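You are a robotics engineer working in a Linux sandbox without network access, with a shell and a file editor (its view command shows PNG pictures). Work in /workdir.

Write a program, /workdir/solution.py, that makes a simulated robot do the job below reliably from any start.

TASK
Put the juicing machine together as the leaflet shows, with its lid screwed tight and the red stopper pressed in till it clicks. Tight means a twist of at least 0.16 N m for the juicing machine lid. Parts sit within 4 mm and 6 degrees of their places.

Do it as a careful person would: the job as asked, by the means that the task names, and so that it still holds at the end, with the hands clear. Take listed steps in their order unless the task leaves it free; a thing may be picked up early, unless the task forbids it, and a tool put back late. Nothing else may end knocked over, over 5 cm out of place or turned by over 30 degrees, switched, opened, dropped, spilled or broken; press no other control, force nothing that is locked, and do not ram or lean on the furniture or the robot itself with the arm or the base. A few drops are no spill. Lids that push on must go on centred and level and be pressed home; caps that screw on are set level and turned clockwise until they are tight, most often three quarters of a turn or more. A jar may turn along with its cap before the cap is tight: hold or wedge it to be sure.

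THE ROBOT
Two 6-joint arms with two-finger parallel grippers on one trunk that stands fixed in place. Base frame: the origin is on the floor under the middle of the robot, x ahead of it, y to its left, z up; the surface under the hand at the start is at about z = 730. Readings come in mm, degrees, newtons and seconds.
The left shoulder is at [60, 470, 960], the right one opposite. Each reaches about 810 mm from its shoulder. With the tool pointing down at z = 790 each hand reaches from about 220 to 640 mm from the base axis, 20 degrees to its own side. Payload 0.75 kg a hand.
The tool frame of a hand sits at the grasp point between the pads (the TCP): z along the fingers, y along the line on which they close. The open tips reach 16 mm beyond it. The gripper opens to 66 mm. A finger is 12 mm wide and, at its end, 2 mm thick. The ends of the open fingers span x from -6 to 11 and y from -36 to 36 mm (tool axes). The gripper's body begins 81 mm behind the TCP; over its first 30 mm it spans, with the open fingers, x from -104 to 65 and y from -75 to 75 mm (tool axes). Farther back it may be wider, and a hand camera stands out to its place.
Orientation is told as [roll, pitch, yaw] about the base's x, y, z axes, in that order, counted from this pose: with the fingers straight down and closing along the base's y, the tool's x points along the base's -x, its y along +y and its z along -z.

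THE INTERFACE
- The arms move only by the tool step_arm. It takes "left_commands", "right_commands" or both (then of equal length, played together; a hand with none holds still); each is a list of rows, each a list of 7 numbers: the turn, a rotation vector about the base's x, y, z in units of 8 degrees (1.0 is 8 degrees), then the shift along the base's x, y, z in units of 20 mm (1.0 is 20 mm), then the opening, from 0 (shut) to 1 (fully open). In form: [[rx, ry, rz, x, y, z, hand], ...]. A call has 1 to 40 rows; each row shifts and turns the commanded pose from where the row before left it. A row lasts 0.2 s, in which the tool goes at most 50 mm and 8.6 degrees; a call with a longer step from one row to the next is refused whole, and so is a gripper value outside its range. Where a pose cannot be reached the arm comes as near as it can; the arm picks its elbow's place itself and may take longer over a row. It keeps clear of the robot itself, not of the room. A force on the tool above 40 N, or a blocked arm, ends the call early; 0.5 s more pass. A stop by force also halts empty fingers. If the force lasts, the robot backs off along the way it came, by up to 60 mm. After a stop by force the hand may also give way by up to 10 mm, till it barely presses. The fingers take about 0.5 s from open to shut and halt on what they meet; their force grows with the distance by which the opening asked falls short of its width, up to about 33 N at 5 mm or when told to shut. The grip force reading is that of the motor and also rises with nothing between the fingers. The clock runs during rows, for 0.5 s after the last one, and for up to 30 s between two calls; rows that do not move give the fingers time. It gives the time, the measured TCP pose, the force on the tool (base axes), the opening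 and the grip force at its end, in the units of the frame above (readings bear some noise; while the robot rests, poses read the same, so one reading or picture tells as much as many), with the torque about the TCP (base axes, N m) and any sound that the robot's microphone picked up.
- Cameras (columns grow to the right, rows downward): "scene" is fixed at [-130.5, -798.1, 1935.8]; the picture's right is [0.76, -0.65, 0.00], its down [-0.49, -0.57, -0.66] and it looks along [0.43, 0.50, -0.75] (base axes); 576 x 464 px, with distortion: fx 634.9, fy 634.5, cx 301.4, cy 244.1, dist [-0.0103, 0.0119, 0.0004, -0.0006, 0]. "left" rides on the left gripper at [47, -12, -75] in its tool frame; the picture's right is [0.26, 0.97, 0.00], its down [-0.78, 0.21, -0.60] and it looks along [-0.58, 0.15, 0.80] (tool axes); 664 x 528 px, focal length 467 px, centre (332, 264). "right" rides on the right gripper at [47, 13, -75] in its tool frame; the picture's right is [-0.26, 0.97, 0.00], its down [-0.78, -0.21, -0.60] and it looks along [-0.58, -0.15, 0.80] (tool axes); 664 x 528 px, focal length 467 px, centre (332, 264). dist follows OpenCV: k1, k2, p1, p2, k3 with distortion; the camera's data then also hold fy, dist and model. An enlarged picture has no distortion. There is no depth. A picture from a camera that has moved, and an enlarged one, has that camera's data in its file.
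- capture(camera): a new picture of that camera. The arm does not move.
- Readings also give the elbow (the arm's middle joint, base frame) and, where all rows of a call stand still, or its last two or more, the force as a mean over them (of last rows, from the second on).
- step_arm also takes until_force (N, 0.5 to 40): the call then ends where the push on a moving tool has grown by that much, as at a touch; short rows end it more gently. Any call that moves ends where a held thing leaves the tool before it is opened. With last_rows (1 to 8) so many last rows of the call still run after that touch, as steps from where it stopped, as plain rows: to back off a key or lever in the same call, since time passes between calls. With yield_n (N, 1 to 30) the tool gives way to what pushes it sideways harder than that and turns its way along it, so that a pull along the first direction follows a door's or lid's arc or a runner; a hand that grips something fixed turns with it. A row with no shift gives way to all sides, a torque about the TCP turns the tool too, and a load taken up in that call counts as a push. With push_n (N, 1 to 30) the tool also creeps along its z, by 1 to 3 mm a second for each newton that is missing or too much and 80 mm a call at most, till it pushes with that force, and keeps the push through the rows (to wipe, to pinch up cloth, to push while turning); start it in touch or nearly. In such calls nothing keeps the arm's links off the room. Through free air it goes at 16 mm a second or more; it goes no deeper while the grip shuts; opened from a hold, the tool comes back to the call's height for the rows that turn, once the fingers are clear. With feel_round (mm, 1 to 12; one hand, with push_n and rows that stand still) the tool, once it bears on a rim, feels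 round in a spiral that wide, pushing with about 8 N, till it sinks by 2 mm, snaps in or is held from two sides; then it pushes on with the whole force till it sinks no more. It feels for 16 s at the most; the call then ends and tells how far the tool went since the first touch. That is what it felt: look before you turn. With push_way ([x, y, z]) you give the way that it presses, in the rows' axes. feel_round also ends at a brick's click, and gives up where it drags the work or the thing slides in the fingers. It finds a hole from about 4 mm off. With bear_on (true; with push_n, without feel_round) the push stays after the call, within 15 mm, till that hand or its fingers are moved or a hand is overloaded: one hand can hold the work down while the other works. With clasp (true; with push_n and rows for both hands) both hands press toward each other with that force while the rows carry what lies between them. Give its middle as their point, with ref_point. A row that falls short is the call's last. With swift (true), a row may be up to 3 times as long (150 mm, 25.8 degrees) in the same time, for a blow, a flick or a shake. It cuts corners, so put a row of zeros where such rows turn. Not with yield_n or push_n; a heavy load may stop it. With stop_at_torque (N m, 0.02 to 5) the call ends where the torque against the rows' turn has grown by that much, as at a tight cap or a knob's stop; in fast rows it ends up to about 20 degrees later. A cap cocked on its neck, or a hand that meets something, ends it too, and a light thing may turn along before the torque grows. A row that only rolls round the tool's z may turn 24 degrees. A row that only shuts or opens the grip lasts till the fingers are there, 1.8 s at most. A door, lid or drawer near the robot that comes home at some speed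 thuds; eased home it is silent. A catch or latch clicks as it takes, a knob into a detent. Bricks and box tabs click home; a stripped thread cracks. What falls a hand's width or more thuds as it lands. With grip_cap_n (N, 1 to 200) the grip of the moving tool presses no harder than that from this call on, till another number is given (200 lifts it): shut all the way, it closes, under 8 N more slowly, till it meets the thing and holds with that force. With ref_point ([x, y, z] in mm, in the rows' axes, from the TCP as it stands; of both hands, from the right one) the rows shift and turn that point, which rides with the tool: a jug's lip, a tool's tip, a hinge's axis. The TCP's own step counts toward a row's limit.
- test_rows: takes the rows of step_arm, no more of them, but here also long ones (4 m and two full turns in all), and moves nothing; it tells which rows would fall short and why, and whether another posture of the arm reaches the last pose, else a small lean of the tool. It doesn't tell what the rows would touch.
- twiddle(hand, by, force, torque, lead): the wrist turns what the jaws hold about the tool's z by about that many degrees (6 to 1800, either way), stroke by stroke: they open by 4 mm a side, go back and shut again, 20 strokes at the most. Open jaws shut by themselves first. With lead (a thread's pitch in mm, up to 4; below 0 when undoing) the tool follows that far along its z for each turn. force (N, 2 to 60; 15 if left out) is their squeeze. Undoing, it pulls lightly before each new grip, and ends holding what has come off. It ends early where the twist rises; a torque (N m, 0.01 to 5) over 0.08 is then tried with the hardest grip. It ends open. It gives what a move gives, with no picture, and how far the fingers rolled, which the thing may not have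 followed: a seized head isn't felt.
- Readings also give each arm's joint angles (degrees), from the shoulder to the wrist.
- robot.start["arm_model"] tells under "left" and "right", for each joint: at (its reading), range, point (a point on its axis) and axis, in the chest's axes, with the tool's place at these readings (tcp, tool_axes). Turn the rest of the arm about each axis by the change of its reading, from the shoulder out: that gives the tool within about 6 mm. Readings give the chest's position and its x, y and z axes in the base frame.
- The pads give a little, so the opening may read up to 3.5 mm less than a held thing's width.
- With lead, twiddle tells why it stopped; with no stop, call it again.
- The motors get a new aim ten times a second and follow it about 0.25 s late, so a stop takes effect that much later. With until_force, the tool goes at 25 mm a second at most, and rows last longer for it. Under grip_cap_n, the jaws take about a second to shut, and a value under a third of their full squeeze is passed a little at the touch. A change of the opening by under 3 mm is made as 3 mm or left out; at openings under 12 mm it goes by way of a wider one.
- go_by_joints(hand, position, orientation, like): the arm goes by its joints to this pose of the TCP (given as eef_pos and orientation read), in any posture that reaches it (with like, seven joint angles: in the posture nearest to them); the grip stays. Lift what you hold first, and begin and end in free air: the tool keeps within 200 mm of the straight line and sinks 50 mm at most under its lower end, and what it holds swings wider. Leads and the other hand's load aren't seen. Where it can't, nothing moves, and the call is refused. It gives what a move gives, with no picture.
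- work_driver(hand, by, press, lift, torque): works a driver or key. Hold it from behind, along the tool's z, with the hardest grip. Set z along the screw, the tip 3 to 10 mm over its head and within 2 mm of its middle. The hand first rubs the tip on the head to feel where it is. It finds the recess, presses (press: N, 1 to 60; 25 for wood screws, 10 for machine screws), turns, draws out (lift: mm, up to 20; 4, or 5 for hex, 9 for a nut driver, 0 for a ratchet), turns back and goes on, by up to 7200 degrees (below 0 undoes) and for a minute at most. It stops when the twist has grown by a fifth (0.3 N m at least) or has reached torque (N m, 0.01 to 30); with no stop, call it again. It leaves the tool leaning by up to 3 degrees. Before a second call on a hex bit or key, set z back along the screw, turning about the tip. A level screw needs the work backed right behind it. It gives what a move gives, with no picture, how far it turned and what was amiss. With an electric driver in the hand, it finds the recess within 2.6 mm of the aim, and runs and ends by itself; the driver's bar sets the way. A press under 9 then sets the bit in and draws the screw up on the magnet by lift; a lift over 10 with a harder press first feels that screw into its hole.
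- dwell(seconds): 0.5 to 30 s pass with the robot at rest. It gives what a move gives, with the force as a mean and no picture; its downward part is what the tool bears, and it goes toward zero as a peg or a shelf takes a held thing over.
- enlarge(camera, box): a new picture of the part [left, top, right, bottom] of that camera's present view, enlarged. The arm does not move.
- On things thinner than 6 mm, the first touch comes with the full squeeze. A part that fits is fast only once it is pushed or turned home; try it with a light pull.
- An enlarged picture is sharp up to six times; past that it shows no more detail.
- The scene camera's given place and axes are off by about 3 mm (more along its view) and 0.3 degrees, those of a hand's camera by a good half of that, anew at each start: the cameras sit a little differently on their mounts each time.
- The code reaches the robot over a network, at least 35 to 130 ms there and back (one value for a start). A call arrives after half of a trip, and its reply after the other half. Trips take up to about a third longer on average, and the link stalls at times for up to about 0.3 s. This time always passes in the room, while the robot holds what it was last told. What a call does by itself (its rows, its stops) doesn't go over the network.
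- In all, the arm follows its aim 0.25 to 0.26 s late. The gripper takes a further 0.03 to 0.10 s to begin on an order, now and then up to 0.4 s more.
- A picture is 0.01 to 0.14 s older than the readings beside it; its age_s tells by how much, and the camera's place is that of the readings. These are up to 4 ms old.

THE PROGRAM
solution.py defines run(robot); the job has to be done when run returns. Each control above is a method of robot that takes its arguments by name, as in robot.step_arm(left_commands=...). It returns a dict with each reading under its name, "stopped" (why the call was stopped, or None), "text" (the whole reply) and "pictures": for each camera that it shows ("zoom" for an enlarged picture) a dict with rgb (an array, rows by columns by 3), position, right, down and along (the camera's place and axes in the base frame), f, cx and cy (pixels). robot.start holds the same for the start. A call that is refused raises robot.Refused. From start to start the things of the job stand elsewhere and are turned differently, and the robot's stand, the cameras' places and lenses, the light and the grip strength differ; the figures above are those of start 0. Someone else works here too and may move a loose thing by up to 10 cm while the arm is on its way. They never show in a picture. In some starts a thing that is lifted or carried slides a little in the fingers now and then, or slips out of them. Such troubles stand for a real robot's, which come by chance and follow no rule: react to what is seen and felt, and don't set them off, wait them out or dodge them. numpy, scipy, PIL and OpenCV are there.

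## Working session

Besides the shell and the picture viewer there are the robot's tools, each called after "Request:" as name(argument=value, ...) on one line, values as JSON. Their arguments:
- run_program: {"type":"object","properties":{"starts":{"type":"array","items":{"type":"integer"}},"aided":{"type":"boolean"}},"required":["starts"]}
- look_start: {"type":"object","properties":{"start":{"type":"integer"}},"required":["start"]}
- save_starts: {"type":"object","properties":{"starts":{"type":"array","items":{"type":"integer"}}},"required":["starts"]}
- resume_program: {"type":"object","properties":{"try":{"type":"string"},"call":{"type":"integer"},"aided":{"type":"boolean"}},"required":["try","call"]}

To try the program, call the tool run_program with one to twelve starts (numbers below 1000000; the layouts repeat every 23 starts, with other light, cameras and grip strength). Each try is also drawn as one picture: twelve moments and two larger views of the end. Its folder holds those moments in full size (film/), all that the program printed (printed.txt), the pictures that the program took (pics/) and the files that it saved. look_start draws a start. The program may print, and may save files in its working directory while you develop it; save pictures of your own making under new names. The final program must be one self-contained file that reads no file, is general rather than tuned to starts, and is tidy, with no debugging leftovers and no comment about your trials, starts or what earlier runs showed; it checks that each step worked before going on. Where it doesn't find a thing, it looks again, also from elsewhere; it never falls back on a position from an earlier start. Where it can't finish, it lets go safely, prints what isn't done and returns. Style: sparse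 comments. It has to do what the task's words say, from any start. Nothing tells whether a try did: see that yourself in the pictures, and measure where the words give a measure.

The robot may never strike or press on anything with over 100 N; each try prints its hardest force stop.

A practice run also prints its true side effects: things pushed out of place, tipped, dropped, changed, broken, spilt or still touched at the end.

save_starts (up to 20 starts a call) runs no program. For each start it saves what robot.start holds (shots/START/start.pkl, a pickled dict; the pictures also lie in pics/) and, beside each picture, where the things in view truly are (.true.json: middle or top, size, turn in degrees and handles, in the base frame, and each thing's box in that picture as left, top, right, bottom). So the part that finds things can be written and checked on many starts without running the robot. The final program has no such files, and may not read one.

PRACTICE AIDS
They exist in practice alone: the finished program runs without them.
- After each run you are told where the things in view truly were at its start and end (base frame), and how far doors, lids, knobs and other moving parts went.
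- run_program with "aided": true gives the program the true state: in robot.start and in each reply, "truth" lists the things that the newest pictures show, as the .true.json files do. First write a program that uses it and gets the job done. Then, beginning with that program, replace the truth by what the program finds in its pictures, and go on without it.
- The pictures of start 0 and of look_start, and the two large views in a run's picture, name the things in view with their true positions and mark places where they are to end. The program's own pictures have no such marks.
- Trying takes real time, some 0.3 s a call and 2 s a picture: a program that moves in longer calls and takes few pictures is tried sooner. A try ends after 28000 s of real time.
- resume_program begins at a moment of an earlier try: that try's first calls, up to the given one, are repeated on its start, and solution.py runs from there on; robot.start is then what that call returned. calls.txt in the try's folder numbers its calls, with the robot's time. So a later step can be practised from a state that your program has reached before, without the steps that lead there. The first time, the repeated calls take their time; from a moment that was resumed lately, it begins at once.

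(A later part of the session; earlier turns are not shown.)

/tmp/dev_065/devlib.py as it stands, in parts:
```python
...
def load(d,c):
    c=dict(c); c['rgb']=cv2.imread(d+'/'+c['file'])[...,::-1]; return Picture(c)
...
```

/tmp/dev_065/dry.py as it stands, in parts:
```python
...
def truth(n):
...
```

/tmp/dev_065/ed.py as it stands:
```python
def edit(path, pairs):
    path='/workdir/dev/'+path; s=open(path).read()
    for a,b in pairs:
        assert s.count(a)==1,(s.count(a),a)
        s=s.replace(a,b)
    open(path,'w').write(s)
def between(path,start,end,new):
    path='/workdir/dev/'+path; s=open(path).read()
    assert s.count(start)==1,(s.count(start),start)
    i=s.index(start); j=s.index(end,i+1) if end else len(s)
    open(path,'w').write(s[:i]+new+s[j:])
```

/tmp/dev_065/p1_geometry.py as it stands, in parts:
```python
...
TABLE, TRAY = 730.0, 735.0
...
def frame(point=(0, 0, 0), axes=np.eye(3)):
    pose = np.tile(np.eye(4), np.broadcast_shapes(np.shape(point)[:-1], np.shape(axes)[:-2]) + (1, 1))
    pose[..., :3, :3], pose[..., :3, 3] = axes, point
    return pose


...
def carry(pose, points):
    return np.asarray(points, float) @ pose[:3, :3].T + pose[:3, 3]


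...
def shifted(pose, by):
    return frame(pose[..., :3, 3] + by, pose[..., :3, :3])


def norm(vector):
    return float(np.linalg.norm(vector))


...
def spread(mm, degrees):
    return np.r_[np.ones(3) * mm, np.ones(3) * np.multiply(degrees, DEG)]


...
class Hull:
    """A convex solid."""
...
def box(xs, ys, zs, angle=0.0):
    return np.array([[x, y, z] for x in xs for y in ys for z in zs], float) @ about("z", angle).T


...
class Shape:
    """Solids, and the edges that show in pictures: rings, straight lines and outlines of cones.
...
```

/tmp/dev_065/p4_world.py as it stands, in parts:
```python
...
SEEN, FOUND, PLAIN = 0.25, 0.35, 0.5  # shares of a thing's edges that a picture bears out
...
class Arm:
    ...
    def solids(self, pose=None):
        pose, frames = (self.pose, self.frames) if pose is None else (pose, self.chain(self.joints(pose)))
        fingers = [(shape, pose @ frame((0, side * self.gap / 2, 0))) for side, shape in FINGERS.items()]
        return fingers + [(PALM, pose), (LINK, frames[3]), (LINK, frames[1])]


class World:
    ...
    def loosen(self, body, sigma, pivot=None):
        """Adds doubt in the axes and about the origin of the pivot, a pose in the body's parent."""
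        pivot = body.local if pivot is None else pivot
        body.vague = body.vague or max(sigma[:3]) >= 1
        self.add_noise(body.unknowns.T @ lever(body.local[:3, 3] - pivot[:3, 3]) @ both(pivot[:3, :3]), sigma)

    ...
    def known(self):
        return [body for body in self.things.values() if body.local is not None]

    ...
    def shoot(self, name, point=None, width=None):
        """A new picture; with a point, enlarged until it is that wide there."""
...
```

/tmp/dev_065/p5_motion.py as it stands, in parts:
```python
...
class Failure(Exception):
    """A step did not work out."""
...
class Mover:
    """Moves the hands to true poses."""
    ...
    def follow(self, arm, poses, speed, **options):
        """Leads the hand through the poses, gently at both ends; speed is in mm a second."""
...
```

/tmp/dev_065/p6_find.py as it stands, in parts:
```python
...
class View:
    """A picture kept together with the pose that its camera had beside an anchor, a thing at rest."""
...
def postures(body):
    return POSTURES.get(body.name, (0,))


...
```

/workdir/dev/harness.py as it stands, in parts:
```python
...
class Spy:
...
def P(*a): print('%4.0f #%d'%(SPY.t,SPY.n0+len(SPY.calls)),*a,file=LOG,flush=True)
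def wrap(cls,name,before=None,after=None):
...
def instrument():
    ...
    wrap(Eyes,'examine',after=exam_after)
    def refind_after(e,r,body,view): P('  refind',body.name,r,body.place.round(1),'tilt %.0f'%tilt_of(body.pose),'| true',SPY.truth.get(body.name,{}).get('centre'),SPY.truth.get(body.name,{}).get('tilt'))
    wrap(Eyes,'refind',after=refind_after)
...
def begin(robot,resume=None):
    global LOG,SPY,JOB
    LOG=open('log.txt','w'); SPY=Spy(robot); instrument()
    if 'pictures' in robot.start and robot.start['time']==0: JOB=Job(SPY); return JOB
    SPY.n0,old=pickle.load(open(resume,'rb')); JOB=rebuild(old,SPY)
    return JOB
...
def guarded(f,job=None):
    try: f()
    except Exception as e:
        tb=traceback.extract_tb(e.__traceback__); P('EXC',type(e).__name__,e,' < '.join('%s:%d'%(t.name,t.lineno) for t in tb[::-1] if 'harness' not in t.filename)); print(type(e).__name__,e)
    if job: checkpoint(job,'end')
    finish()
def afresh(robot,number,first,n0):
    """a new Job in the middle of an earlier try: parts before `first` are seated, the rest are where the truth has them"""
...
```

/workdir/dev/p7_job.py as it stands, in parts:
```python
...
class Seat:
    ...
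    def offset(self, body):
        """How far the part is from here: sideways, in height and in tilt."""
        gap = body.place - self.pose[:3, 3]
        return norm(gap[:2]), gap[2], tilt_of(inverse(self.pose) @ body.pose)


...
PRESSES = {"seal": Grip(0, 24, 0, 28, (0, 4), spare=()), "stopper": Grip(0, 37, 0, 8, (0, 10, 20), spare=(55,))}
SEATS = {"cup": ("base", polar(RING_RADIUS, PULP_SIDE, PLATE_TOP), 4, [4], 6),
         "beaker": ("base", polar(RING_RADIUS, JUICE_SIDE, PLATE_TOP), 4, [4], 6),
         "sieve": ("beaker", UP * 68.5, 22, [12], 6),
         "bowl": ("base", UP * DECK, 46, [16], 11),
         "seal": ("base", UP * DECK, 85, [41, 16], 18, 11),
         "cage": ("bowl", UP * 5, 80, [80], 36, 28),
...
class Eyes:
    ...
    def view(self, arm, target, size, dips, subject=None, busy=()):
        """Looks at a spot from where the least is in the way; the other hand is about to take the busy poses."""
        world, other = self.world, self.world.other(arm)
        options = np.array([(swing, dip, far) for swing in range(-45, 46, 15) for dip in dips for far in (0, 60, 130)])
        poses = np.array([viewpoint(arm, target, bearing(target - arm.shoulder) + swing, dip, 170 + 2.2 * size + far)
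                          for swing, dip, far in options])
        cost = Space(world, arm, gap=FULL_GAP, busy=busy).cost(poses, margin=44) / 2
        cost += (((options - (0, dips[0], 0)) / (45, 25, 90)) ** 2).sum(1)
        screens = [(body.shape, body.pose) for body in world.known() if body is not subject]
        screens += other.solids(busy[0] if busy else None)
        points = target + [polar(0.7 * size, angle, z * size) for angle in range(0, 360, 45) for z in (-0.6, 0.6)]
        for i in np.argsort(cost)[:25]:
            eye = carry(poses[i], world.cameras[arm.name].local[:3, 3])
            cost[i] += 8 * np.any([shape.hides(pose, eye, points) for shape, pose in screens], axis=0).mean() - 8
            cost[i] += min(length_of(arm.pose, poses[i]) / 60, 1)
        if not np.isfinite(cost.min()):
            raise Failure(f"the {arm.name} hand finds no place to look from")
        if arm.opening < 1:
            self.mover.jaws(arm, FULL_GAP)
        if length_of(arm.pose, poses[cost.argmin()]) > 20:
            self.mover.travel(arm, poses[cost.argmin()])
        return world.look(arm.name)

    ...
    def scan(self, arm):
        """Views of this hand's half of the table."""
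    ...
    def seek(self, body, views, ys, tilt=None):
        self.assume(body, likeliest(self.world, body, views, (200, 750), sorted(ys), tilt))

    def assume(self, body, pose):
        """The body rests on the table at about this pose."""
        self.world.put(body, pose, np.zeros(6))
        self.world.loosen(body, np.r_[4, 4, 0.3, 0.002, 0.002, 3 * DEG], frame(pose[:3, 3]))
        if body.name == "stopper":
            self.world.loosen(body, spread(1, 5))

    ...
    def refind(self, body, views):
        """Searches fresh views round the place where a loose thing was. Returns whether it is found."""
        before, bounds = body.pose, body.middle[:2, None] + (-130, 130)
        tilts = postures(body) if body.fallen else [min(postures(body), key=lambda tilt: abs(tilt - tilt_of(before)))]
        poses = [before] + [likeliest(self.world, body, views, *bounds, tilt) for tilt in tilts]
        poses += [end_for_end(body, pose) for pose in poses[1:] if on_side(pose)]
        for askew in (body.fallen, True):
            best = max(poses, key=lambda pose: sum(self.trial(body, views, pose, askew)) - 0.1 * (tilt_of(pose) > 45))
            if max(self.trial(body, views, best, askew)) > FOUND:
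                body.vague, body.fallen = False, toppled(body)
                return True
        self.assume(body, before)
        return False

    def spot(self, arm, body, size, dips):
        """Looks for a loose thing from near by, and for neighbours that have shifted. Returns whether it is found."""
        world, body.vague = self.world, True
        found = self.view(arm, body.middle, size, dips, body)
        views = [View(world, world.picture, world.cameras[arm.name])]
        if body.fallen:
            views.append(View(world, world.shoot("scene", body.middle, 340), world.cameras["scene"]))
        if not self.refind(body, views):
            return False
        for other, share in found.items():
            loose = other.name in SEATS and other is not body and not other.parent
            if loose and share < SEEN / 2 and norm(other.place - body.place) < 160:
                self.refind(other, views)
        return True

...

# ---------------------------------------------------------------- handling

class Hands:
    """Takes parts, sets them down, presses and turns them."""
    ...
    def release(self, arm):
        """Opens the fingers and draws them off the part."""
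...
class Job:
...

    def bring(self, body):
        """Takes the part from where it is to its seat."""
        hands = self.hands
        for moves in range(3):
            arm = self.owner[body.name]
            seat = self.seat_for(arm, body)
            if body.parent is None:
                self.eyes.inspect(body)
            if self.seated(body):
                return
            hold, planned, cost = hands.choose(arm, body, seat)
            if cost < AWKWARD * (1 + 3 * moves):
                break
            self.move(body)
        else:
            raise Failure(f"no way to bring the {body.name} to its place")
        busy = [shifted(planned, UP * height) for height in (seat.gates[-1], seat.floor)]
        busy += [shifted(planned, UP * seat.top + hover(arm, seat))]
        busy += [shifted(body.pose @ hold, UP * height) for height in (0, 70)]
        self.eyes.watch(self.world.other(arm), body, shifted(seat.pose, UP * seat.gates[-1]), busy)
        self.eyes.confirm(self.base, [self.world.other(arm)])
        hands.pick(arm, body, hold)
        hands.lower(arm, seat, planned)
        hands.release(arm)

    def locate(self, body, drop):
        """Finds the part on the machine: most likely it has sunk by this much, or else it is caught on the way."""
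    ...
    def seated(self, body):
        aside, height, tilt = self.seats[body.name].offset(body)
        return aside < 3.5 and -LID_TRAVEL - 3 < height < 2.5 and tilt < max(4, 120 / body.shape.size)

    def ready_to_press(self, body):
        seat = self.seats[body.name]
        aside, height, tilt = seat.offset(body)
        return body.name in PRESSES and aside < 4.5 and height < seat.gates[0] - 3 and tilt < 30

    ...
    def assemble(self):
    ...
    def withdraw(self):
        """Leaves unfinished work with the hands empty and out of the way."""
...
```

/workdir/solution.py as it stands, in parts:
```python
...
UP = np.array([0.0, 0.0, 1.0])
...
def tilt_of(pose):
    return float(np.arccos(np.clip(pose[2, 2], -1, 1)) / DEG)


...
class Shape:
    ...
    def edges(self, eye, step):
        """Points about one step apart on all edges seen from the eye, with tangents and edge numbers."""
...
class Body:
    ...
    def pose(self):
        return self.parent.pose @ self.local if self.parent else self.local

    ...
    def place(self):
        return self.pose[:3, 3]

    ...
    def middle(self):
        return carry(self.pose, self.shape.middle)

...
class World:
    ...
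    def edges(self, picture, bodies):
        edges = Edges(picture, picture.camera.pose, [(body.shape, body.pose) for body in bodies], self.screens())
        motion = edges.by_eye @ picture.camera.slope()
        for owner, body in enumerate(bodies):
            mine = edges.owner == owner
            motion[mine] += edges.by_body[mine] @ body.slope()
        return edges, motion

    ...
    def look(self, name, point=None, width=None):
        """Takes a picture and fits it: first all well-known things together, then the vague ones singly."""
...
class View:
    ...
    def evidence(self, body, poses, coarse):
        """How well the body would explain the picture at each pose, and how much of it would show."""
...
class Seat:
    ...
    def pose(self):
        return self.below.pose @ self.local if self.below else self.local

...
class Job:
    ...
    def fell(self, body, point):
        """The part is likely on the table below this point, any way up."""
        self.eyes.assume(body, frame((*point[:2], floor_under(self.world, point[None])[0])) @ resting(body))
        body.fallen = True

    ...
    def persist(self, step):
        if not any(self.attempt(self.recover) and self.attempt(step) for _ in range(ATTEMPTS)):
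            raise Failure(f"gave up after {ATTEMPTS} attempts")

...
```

```bash
cd /workdir; python3 - <<'EOF'
p='dev/harness.py'; s=open(p).read()
old=[l for l in s.split('\n') if l.strip().startswith('def refind_after')][0]
s=s.replace(old,"""    def refind_after(e,r,body,views):
        t=SPY.truth.get(body.name,{}); ev=[v.evidence(body,body.pose[None],False) for v in views]
        P('  refind',body.name,'%.2f'%r,body.middle.round(),'tilt %.0f'%tilt_of(body.pose),'shares',np.round(LAST[0],2),'ev',[(round(float(a[0]),2),round(float(b[0]),2)) for a,b in ev],'n',[len(e.world.edges(v.picture,[body])[0].points) for v in views],'| true',t.get('centre'),t.get('tilt'))
    LAST=[0]; wrap(Eyes,'trial',after=lambda e,r,*a:LAST.__setitem__(0,r))""")
open(p,'w').write(s)
EOF
cat > dev/r1.py <<'EOF'
import sys; sys.path.insert(0,'/workdir/dev')
from harness import *
import harness
NUMBER,NAME,CALL=205,'auger',536
def run(robot):
    job=afresh(robot,NUMBER,NAME,CALL)
    def go():
        b=job.things[NAME]; arm=job.owner[NAME]; at=arm.place.copy(); P('hand at',at)
        for _ in range(2):
            for n in ('scene','left','right'): job.world.look(n)
        job.fell(b,at)
        job.persist(job.next_part)
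    guarded(go,job)
EOF
cp dev/r1.py solution.py
```

```text
(no output)
```

Request:
resume_program(try="065_start205", call=536, aided=true)

```text
start 205: the program ran to its end; ended at 698 s after 56 calls; force stops 0; side effects: none; picture: runs/067_start205/film.png
truly, at the start (base frame, mm): juicing machine base middle [493.0, 0.0, 823.0], turned -93.0 degrees; pulp cup middle [490.0, -418.0, 782.0], turned -89.0 degrees; juice beaker middle [486.0, -218.0, 782.0], turned -89.0 degrees; froth sieve middle [262.0, -196.0, 745.0], turned -132.0 degrees; juicing bowl middle [569.0, 380.0, 777.0], turned -90.0 degrees; shaft seal middle [484.0, -305.0, 744.0], turned 76.0 degrees; wiper cage middle [612.0, -241.0, 766.0], turned -89.0 degrees; strainer basket middle [640.0, -410.0, 772.0], turned -164.0 degrees; juicing auger middle [473.0, 225.0, 775.0], turned -90.0 degrees; feed hopper middle [598.0, 225.0, 757.0], turned -90.0 degrees; food pusher middle [370.0, 245.0, 780.0], turned -90.0 degrees; juicing machine lid middle [403.0, 388.0, 775.0], turned -90.0 degrees; spout stopper middle [415.0, -441.0, 746.0], turned -31.0 degrees; juicing machine fittings tray middle [513.0, -318.0, 734.0], turned -89.0 degrees; juicing machine parts tray middle [495.0, 315.0, 734.0], turned -90.0 degrees
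truly, at the end (base frame, mm): juicing machine base middle [319.0, -39.0, 823.0], turned -91.0 degrees; pulp cup middle [256.0, 35.0, 789.0], turned -153.0 degrees; juice beaker middle [254.0, -109.0, 788.0], turned -134.0 degrees; froth sieve middle [255.0, -108.0, 825.0], turned 140.0 degrees; juicing bowl middle [339.0, -40.0, 912.0], turned -89.0 degrees; strainer basket middle [358.0, -40.0, 912.0], turned 140.0 degrees; juicing auger middle [211.0, 136.0, 770.0], turned -105.0 degrees; feed hopper middle [598.0, 225.0, 757.0], turned -90.0 degrees; food pusher middle [370.0, 245.0, 780.0], turned -90.0 degrees; juicing machine lid middle [403.0, 388.0, 775.0], turned -90.0 degrees; spout stopper middle [414.0, -444.0, 746.0], turned -121.0 degrees; juicing machine parts tray middle [495.0, 315.0, 734.0], turned -90.0 degrees; juicing machine fittings tray middle [513.0, -318.0, 734.0], turned -89.0 degrees; juicing machine leaflet middle [801.0, 304.0, 863.0], turned -93.0 degrees
Failure gave up after 6 attempts
```

```bash
cd /workdir; cp /tmp/solution_065.py solution.py; grep -v -E " look |jaws" runs/067_start205/log.txt | cut -c1-190 | sed 's/  */ /g' | head -26
```

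```text
 603 #537 hand at [ 454.4 101.7 1028.1]
 603 #543 INSTALL auger
 603 #543 INSPECT auger
 610 #547 refind auger 0.00 [454. 102. 770.] tilt 0 shares [0. 0.] ev [(0.02, 1.0), (0.0, 0.0)] n [132, 0] | true [211.0, 136.0, 770.0] 0
 614 #550 refind auger 1.00 [433. 47. 759.] tilt 90 shares [0. 0.52] ev [(0.21, 1.0), (0.06, 0.24)] n [60, 23] | true [211.0, 136.0, 770.0] 0
 614 #550 choose auger cost 53.1 z at pick [-0.19 -0.37 -0.91] put [-0.64 -0.64 -0.42] [366. -33. 963.]
 614 #550 MOVE auger
 614 #550 choose auger cost 3.0 z at pick [-0.37 -0.72 -0.59] put [-0.51 -0.29 -0.81] [486. 273. 812.]
 614 #550 choose auger cost inf z at pick [-0.08 -0.16 0.98] put [-0.98 0. -0.17] [ 431. -345. 805.]
 614 #550 choose auger cost inf z at pick [-0.08 -0.16 0.98]
 620 #551 PICK left auger
 620 #551 APPROACH left auger
 626 #554 free auger 0.00 in base [75.4 86.8] z 29.2 | true in base [-148.5 173.1] z [ 0. 80.] tilt 0 yaw -14
 626 #554 SAY setback: the auger is not where it was approach:282 < pick:293 < move:591 < bring:665 < install:737 < next_part:799 < attempt:788
 626 #554 INSTALL auger
 626 #554 INSPECT auger
 630 #557 refind auger 1.00 [435. 46. 758.] tilt 91 shares [0. 0.55] ev [(0.02, 1.0), (0.07, 0.25)] n [103, 24] | true [211.0, 136.0, 770.0] 0
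 630 #557 choose auger cost 56.4 z at pick [-0.22 -0.38 -0.9 ] put [ 0.64 -0.64 -0.42] [352. -32. 962.]
 630 #557 MOVE auger
 630 #557 choose auger cost 4.5 z at pick [-0.41 -0.71 -0.57] put [ 0.57 0.15 -0.81] [474. 268. 812.]
 630 #557 choose auger cost inf z at pick [-0.08 -0.14 0.99] put [-0.98 0. -0.17] [ 431. -345. 805.]
 630 #557 choose auger cost inf z at pick [-0.08 -0.14 0.99]
 635 #558 PICK left auger
 635 #558 APPROACH left auger
 639 #561 free auger 0.00 in base [76.3 85.5] z 29.4 | true in base [-148.5 173.1] z [ 0. 80.] tilt 0 yaw -14
 639 #561 SAY setback: the auger is not where it was approach:282 < pick:293 < move:591 < bring:665 < install:737 < next_part:799 < attempt:788
```

```bash
cd /workdir; sed -n '/    def edges(self, picture, bodies)/,/    def fit(/p' dev/p4_world.py; sed -n 86,98p dev/p2_shapes.py
```

```text
    def edges(self, picture, bodies):
        edges = Edges(picture, picture.camera.pose, [(body.shape, body.pose) for body in bodies], self.screens())
        motion = edges.by_eye @ picture.camera.slope()
        for owner, body in enumerate(bodies):
            mine = edges.owner == owner
            motion[mine] += edges.by_body[mine] @ body.slope()
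        return edges, motion

    def fit(self, picture, bodies):
    "tray": tray_shape(),
}


def finger_shape(side):
    sections = [(16, -6, 7, 0, 2.5), (-40, -23, 24, 5, 24), (-50, -27, 28, 6, 26), (-71, -20, 20, 7, 26)]
    return Shape([Hull([(x, side * y, z) for z, x0, x1, y0, y1 in sections for x in (x0, x1) for y in (y0, y1)], 2.0)])


FINGERS = {side: finger_shape(side) for side in (-1, 1)}
PALM = Shape([Hull(box((-22, 30), (-75, 75), (-100, -71)), 2.0), Hull(box((-42, 28), (-32, 32), (-215, -100)), 2.0),
              Hull(box((-118, -42), (-24, 24), (-152, -108)), 2.0)])
LINK = Shape([Hull(box((-28, 28), (-32, 32), (-20, 320)))])
```

```bash
cd /workdir; sed -n '/    def screens(self/,/    def edges/p' dev/p4_world.py; cat > /tmp/e4.py <<'EOF'
import sys; sys.path.insert(0,'/workdir/dev')
from ed import *
edit('p2_shapes.py',[("""LINK = Shape([Hull(box((-28, 28), (-32, 32), (-20, 320)))])
""","""LINK = Shape([Hull(box((-28, 28), (-32, 32), (-20, 320)))])
STAND = Shape([Hull(box((-150, 175), (-520, 520), (TABLE, 835)))])
""")])
edit('p7_job.py',[("""        screens += other.solids(busy[0] if busy else None)
""","""        screens += other.solids(busy[0] if busy else None) + [(STAND, frame())]
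"""),
("""        before, bounds = body.pose, body.middle[:2, None] + (-130, 130)
        tilts""","""        before, bounds = body.pose, body.middle[:2, None] + (-130, 130)
        tilts""")])
between('p7_job.py','    def spot(self, arm, body, size, dips):','# ---------------------------------------------------------------- handling','''    def spot(self, arm, body, size, dips=(62, 50, 74)):
        """Looks for a loose thing from near by, and for neighbours that have shifted. Returns whether it is found.

        A thing that turns up in a new place has to show from another side, too.
        """
        world, before, fallen, body.vague = self.world, body.pose, body.fallen, True
        found = self.view(arm, body.middle, size, dips, body)
        views = [View(world, world.picture, world.cameras[arm.name])]
        if fallen:
            views.append(View(world, world.shoot("scene", body.middle, 340), world.cameras["scene"]))
        if not self.refind(body, views):
            return False
        for other, share in found.items():
            loose = other.name in SEATS and other is not body and not other.parent
            if loose and share < SEEN / 2 and norm(other.place - body.place) < 160:
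                self.refind(other, views)
        if fallen or norm(body.place - before[:3, 3]) > 20:
            world.loosen(body, spread(1, 2 * fallen))
            if self.view(arm, body.middle, min(size, 70), (42, 84), body).get(body, 0) < SEEN:
                self.assume(body, before)
                body.fallen = fallen
                return False
        return True

    def inspect(self, body):
        """Finds a loose thing anew, as it may have been moved or toppled; failing that, it is sought all over."""
        arm = min(self.world.arms.values(), key=lambda arm: (arm.load is not None, norm(arm.shoulder - body.place)))
        size, before = np.clip(body.shape.size, 50, 100), body.pose
        if self.spot(arm, body, size):
            return
        body.fallen = body.name in SEATS
        if self.spot(arm, body, 110, (74, 62, 50)):
            return
        for seeker in (arm, self.world.other(arm)) if body.fallen else ():
            views = self.scan(seeker)
            for tilt in postures(body):
                self.seek(body, views, (-60 * seeker.side, 680 * seeker.side), tilt)
                if self.spot(seeker, body, size):
                    return
        self.assume(body, before)
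        raise Failure(f"cannot find the {body.name}")


''')
edit('p7_job.py',[("views, (200, 750), sorted","views, (190, 750), sorted"),
("""            if body.parent is None:
                self.eyes.inspect(body)
            if self.seated(body):
                return
""","""            if body.parent is None:
                self.find(body)
            if self.seated(body) or body.parent and self.ready_to_press(body):
                return
"""),
("""    def bring(self, body):
""","""    def find(self, body):
        \"\"\"Finds a loose part. One that is nowhere on the table may have fallen into its place.\"\"\"
        try:
            self.eyes.inspect(body)
        except Failure as failure:
            print(failure)
            seat, before = self.seats[body.name], body.place
            for arm in self.arms.values():
                self.eyes.view(arm, carry(seat.pose, body.shape.middle), 70, (50, 38, 62))
            body.local = seat.pose
            self.locate(body, 0, before)

    def bring(self, body):
"""),
])
EOF
sed -n '/def between/,$p' dev/ed.py
```

```text
    def screens(self):
        return [(body.shape, body.pose) for body in self.known()] + sum((a.solids() for a in self.arms.values()), [])

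    def shoot(self, name, point=None, width=None):
        """A new picture; with a point, enlarged until it is that wide there."""
        lens, reply = self.lenses[name], None
        if point is not None:
            pixel, depth = lens.project(self.cameras[name].pose, point)
            half = lens.size / 2 * np.clip(width * lens.f / max(depth, 1) / lens.size[1], 1 / 6, 1)
            if half[0] < 0.4 * lens.size[0]:
                pixel = np.clip(pixel, half, lens.size - half)
                reply = self.robot.enlarge(camera=name, box=[int(v) for v in np.r_[pixel - half, pixel + half]])
        picture = Picture(reply["pictures"]["zoom"] if reply else self.robot.capture(camera=name)["pictures"][name])
        picture.camera = self.cameras[name]
        if name in self.arms:
            self.moved(self.arms[name], picture.pose @ inverse(self.mounts[name]))
        return picture

    def edges(self, picture, bodies):
def between(path,start,end,new):
    path='/workdir/dev/'+path; s=open(path).read()
    assert s.count(start)==1,(s.count(start),start)
    i=s.index(start); j=s.index(end,i+1) if end else len(s)
    open(path,'w').write(s[:i]+new+s[j:])
```

```bash
cd /workdir; python3 - <<'EOF'
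s=open('/tmp/e4.py').read()
i=s.index('edit(\'p7_job.py\',[("views, (200, 750)')
s=s[:i].replace('raise Failure(f"cannot find the {body.name}")','raise Missing(f"cannot find the {body.name}")')+'''
edit('p4_world.py',[("""        return [(body.shape, body.pose) for body in self.known()] + sum((a.solids() for a in self.arms.values()), [])
""","""        robot = [(STAND, frame())] + [solid for arm in self.arms.values() for solid in arm.solids()]
        return [(body.shape, body.pose) for body in self.known()] + robot
""")])
edit('p5_motion.py',[("""def length_of(start, end):""","""class Missing(Failure):
    \\"\\"\\"A thing is nowhere on the table.\\"\\"\\"


def length_of(start, end):""")])
edit('p7_job.py',[("views, (200, 750), sorted","views, (190, 750), sorted"),
("""            if body.parent is None:
                self.eyes.inspect(body)
            if self.seated(body):
                return
""","""            if body.parent is None:
                self.find(body)
            if self.seated(body) or self.ready_to_press(body):
                return
"""),
("""    def bring(self, body):
""","""    def find(self, body):
        \\"\\"\\"Finds a loose part. One that is nowhere on the table may have fallen into its place.\\"\\"\\"
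        try:
            self.eyes.inspect(body)
        except Missing:
            self.look_into(body)

    def look_into(self, body):
        seat = self.seats[body.name]
        for arm in self.arms.values():
            self.eyes.view(arm, carry(seat.pose, body.shape.middle), 70, (50, 38, 62))
        body.local = shifted(seat.pose, UP * (seat.gates[0] + 1))
        self.follow(body)

    def bring(self, body):
"""),
("""    def fell(self, body, point):
""","""    def follow(self, body):
        \\"\\"\\"Finds a part that has been let go over its seat; one that needs pressing stops short.\\"\\"\\"
        seat = self.seats[body.name]
        height = seat.offset(body)[1]
        self.locate(body, max(height - seat.gates[-1], 0) if body.name in PRESSES else height)

    def fell(self, body, point):
"""),
("""            height = seat.offset(body)[1]
            self.locate(body, max(height - seat.gates[-1], 0) if name in PRESSES else height)
""","""            self.follow(body)
"""),
("""        aside, height, _ = self.seats[body.name].offset(body)
        self.hands.release(arm)
        if aside < 20:
            self.locate(body, height)
""","""        self.hands.release(arm)
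        if self.seats[body.name].offset(body)[0] < 20:
            self.follow(body)
"""),
("return body.name in PRESSES and aside < 4.5 and height < seat.gates[0] - 3 and tilt < 30","return body.name in PRESSES and aside < 4.5 and -3 < height < seat.gates[0] - 3 and tilt < 30"),
])
'''
exec(s)
EOF
python3 dev/build.py; awk 'length>120' solution.py | wc -l
cat > dev/r2.py <<'EOF'
"""practice only: the seat is looked at while the part is absent, and each part is let go once on its way"""
import sys; sys.path.insert(0,'/workdir/dev')
from harness import *
import harness
PARTS=list(SEATS); ABSENT=False; SEED=0
def inject(job,parts,seed):
    rng=np.random.default_rng(seed); due=set(parts); state={}
    _lower=Hands.lower; _play=Mover.play
    def lower(h,arm,*a):
        state['armed']=arm.load.name in due; return _lower(h,arm,*a)
    def play(m,arm,rows,**k):
        if not(state.get('armed') and arm.load and len(rows)>9): return _play(m,arm,rows,**k)
        state['armed']=False; name=arm.load.name; due.discard(name); i=int(rng.integers(3,min(len(rows)-2,20)))
        rows=[list(r) for r in rows[:i+2]]
        for r in rows[i:]: r[6]=min((arm.gap+24)/66,1)
        _play(m,arm,rows); r=_play(m,arm,[[0]*7]*2); arm.lag=np.zeros(6)
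        P('INJECT',name,'row',i,'hand',arm.place.round(),'aside %.0f'%job.seats[name].offset(arm.load)[0])
        return dict(r,stopped='left the tool')
    Hands.lower=lower; Mover.play=play
def run(robot):
    job=begin(robot); inject(job,PARTS,SEED+int(abs(robot.start['left_eef_pos'][0])*10))
    if ABSENT:
        _in=Job.install; done=set()
        def install(j,b):
            if b.name not in done and b.name!='cup':
                done.add(b.name); before=b.pose; P('ABSENT',b.name)
                try: j.look_into(b); P('FALSE',b.name)
                except Failure: pass
                j.eyes.assume(b,before); b.fallen=False; P('END')
            _in(j,b)
        Job.install=install
    def go():
        try: job.assemble()
        except Failure as e: P('EXC gave up',e,job.todo); print('gave up',job.todo); job.withdraw()
    guarded(go,job)
EOF
cp dev/r1.py solution.py
```

```text
0
```

Request:
resume_program(try="065_start205", call=536, aided=true)

```text
start 205: the program ran to its end; ended at 692 s after 72 calls; force stops 0; side effects: none; picture: runs/068_start205/film.png
truly, at the start (base frame, mm): juicing machine base middle [493.0, 0.0, 823.0], turned -93.0 degrees; pulp cup middle [490.0, -418.0, 782.0], turned -89.0 degrees; juice beaker middle [486.0, -218.0, 782.0], turned -89.0 degrees; froth sieve middle [262.0, -196.0, 745.0], turned -132.0 degrees; juicing bowl middle [569.0, 380.0, 777.0], turned -90.0 degrees; shaft seal middle [484.0, -305.0, 744.0], turned 76.0 degrees; wiper cage middle [612.0, -241.0, 766.0], turned -89.0 degrees; strainer basket middle [640.0, -410.0, 772.0], turned -164.0 degrees; juicing auger middle [473.0, 225.0, 775.0], turned -90.0 degrees; feed hopper middle [598.0, 225.0, 757.0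], turned -90.0 degrees; food pusher middle [370.0, 245.0, 780.0], turned -90.0 degrees; juicing machine lid middle [403.0, 388.0, 775.0], turned -90.0 degrees; spout stopper middle [415.0, -441.0, 746.0], turned -31.0 degrees; juicing machine fittings tray middle [513.0, -318.0, 734.0], turned -89.0 degrees; juicing machine parts tray middle [495.0, 315.0, 734.0], turned -90.0 degrees
truly, at the end (base frame, mm): juicing machine base middle [319.0, -39.0, 823.0], turned -91.0 degrees; pulp cup middle [256.0, 35.0, 789.0], turned -153.0 degrees; juice beaker middle [254.0, -109.0, 788.0], turned -134.0 degrees; froth sieve middle [255.0, -108.0, 825.0], turned 140.0 degrees; juicing bowl middle [339.0, -40.0, 912.0], turned -89.0 degrees; strainer basket middle [358.0, -40.0, 912.0], turned 140.0 degrees; juicing auger middle [211.0, 136.0, 770.0], turned -105.0 degrees; feed hopper middle [598.0, 225.0, 757.0], turned -90.0 degrees; food pusher middle [370.0, 245.0, 780.0], turned -90.0 degrees; juicing machine lid middle [403.0, 388.0, 775.0], turned -90.0 degrees; spout stopper middle [414.0, -444.0, 746.0], turned -121.0 degrees; juicing machine fittings tray middle [513.0, -318.0, 734.0], turned -89.0 degrees
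Failure gave up after 6 attempts
```

```bash
cd /workdir; grep -v -E " look |jaws" runs/068_start205/log.txt | cut -c1-190 | head -60; wc -l dev/*.py
```

```text
 603 #537 hand at [ 454.4  101.7 1028.1]
 603 #543 INSTALL auger
 603 #543  INSPECT auger
 609 #547   refind auger 0.00 [454. 102. 770.] tilt 0 shares [0. 0.] ev [(0.02, 1.0), (0.0, 0.0)] n [132, 0] | true [211.0, 136.0, 770.0] 0
 614 #550   refind auger 0.00 [454. 102. 770.] tilt 0 shares [0. 0.] ev [(0.02, 1.0), (-0.0, 0.09)] n [94, 10] | true [211.0, 136.0, 770.0] 0
 614 #550  SCAN left
 628 #559   refind auger 0.00 [505. 127. 770.] tilt 0 shares [0. 0.] ev [(0.07, 1.0), (0.01, 0.4)] n [137, 37] | true [211.0, 136.0, 770.0] 0
 635 #562   refind auger 0.00 [303. 323. 764.] tilt 84 shares [0. 0.] ev [(0.02, 1.0), (-0.03, 0.6)] n [107, 53] | true [211.0, 136.0, 770.0] 0
 635 #562  SCAN right
 650 #572   refind auger 1.00 [ 544. -198.  765.] tilt 88 shares [0.   0.97] ev [(-0.0, 0.11), (0.12, 1.0)] n [10, 16] | true [211.0, 136.0, 770.0] 0
 661 #577   refind auger 0.00 [ 187. -477.  764.] tilt 84 shares [0. 0.] ev [(0.03, 1.0), (-0.07, 1.0)] n [52, 14] | true [211.0, 136.0, 770.0] 0
 671 #581  LOCATE auger
 671 #584   free auger 0.26 in base [-1.8  1.1] z 159.8 off 1.0 z -0.1 tilt 2.2 | true in base [-148.5  173.1] z [ 0. 80.] tilt 0 yaw -14
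 671 #587   free auger 0.27 in base [-2.  1.] z 160.0 off 0.3 z 0.0 tilt 2.8 | true in base [-148.5  173.1] z [ 0. 80.] tilt 0 yaw -14
 671 #590   free auger 0.23 in base [-1.6 -1.4] z 187.3 off 1.2 z 27.3 tilt 1.3 | true in base [-148.5  173.1] z [ 0. 80.] tilt 0 yaw -14
 671 #593   free auger 0.26 in base [1.7 0.9] z 186.1 off 1.8 z 26.1 tilt 1.1 | true in base [-148.5  173.1] z [ 0. 80.] tilt 0 yaw -14
 671 #596   free auger 0.00 in base [-0.2 -0.1] z 161.0 off 0.2 z 1.0 tilt 0.3 | true in base [-148.5  173.1] z [ 0. 80.] tilt 0 yaw -14
 671 #596 SAY setback: cannot see the auger on the machine locate:716 < follow:722 < look_into:673 < find:666 < bring:682 < install:766 < next_part:826 < attempt:815
 671 #596 INSTALL auger
 671 #596  INSPECT auger
 678 #599   refind auger 0.00 [360. -38. 770.] tilt 0 shares [0 0] ev [(-0.09, 1.0), (-0.12, 1.0)] n [0, 0] | true [211.0, 136.0, 770.0] 0
 682 #602   refind auger 0.00 [360. -38. 770.] tilt 0 shares [0 0] ev [(-0.09, 1.0), (-0.11, 1.0)] n [0, 0] | true [211.0, 136.0, 770.0] 0
 682 #602  SCAN right
 692 #608 INSTALL auger
 692 #608  INSPECT auger
 692 #608 INSTALL auger
 692 #608  INSPECT auger
 692 #608 INSTALL auger
 692 #608  INSPECT auger
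 692 #608 INSTALL auger
 692 #608  INSPECT auger
 692 #608 EXC Failure gave up after 6 attempts persist:823 < go:12
 692 #608 CHECKPOINT end
 692 #608 cpu 31 mem 311
    10 dev/C.py
    13 dev/R.py
    14 dev/V.py
     3 dev/build.py
    33 dev/c1.py
    19 dev/c2.py
    20 dev/c3.py
    28 dev/c4.py
    44 dev/c5.py
    36 dev/c6.py
    42 dev/c7.py
    22 dev/c8.py
    22 dev/c9.py
    13 dev/d1.py
    17 dev/d2.py
    19 dev/d3.py
    14 dev/d4.py
    20 dev/d5.py
    28 dev/devlib.py
    97 dev/dry.py
    27 dev/e1.py
    29 dev/e2.py
    13 dev/e3.py
    15 dev/e4.py
    11 dev/ed.py
    33 dev/f0.py
    10 dev/f1.py
    26 dev/f2.py
    15 dev/f3.py
    19 dev/f4.py
    12 dev/g1.py
    14 dev/g2.py
    12 dev/g3.py
   132 dev/harness.py
    29 dev/l1.py
   254 dev/p1_geometry.py
    99 dev/p2_shapes.py
   172 dev/p3_vision.py
   273 dev/p4_world.py
   262 dev/p5_motion.py
   149 dev/p6_find.py
   860 dev/p7_job.py
    13 dev/r1.py
    35 dev/r2.py
    23 dev/replay.py
    17 dev/s1.py
     4 dev/sol_full.py
    11 dev/t1.py
    45 dev/t2.py
    29 dev/t3.py
    21 dev/t4.py
    60 dev/x0.py
  3238 total
```

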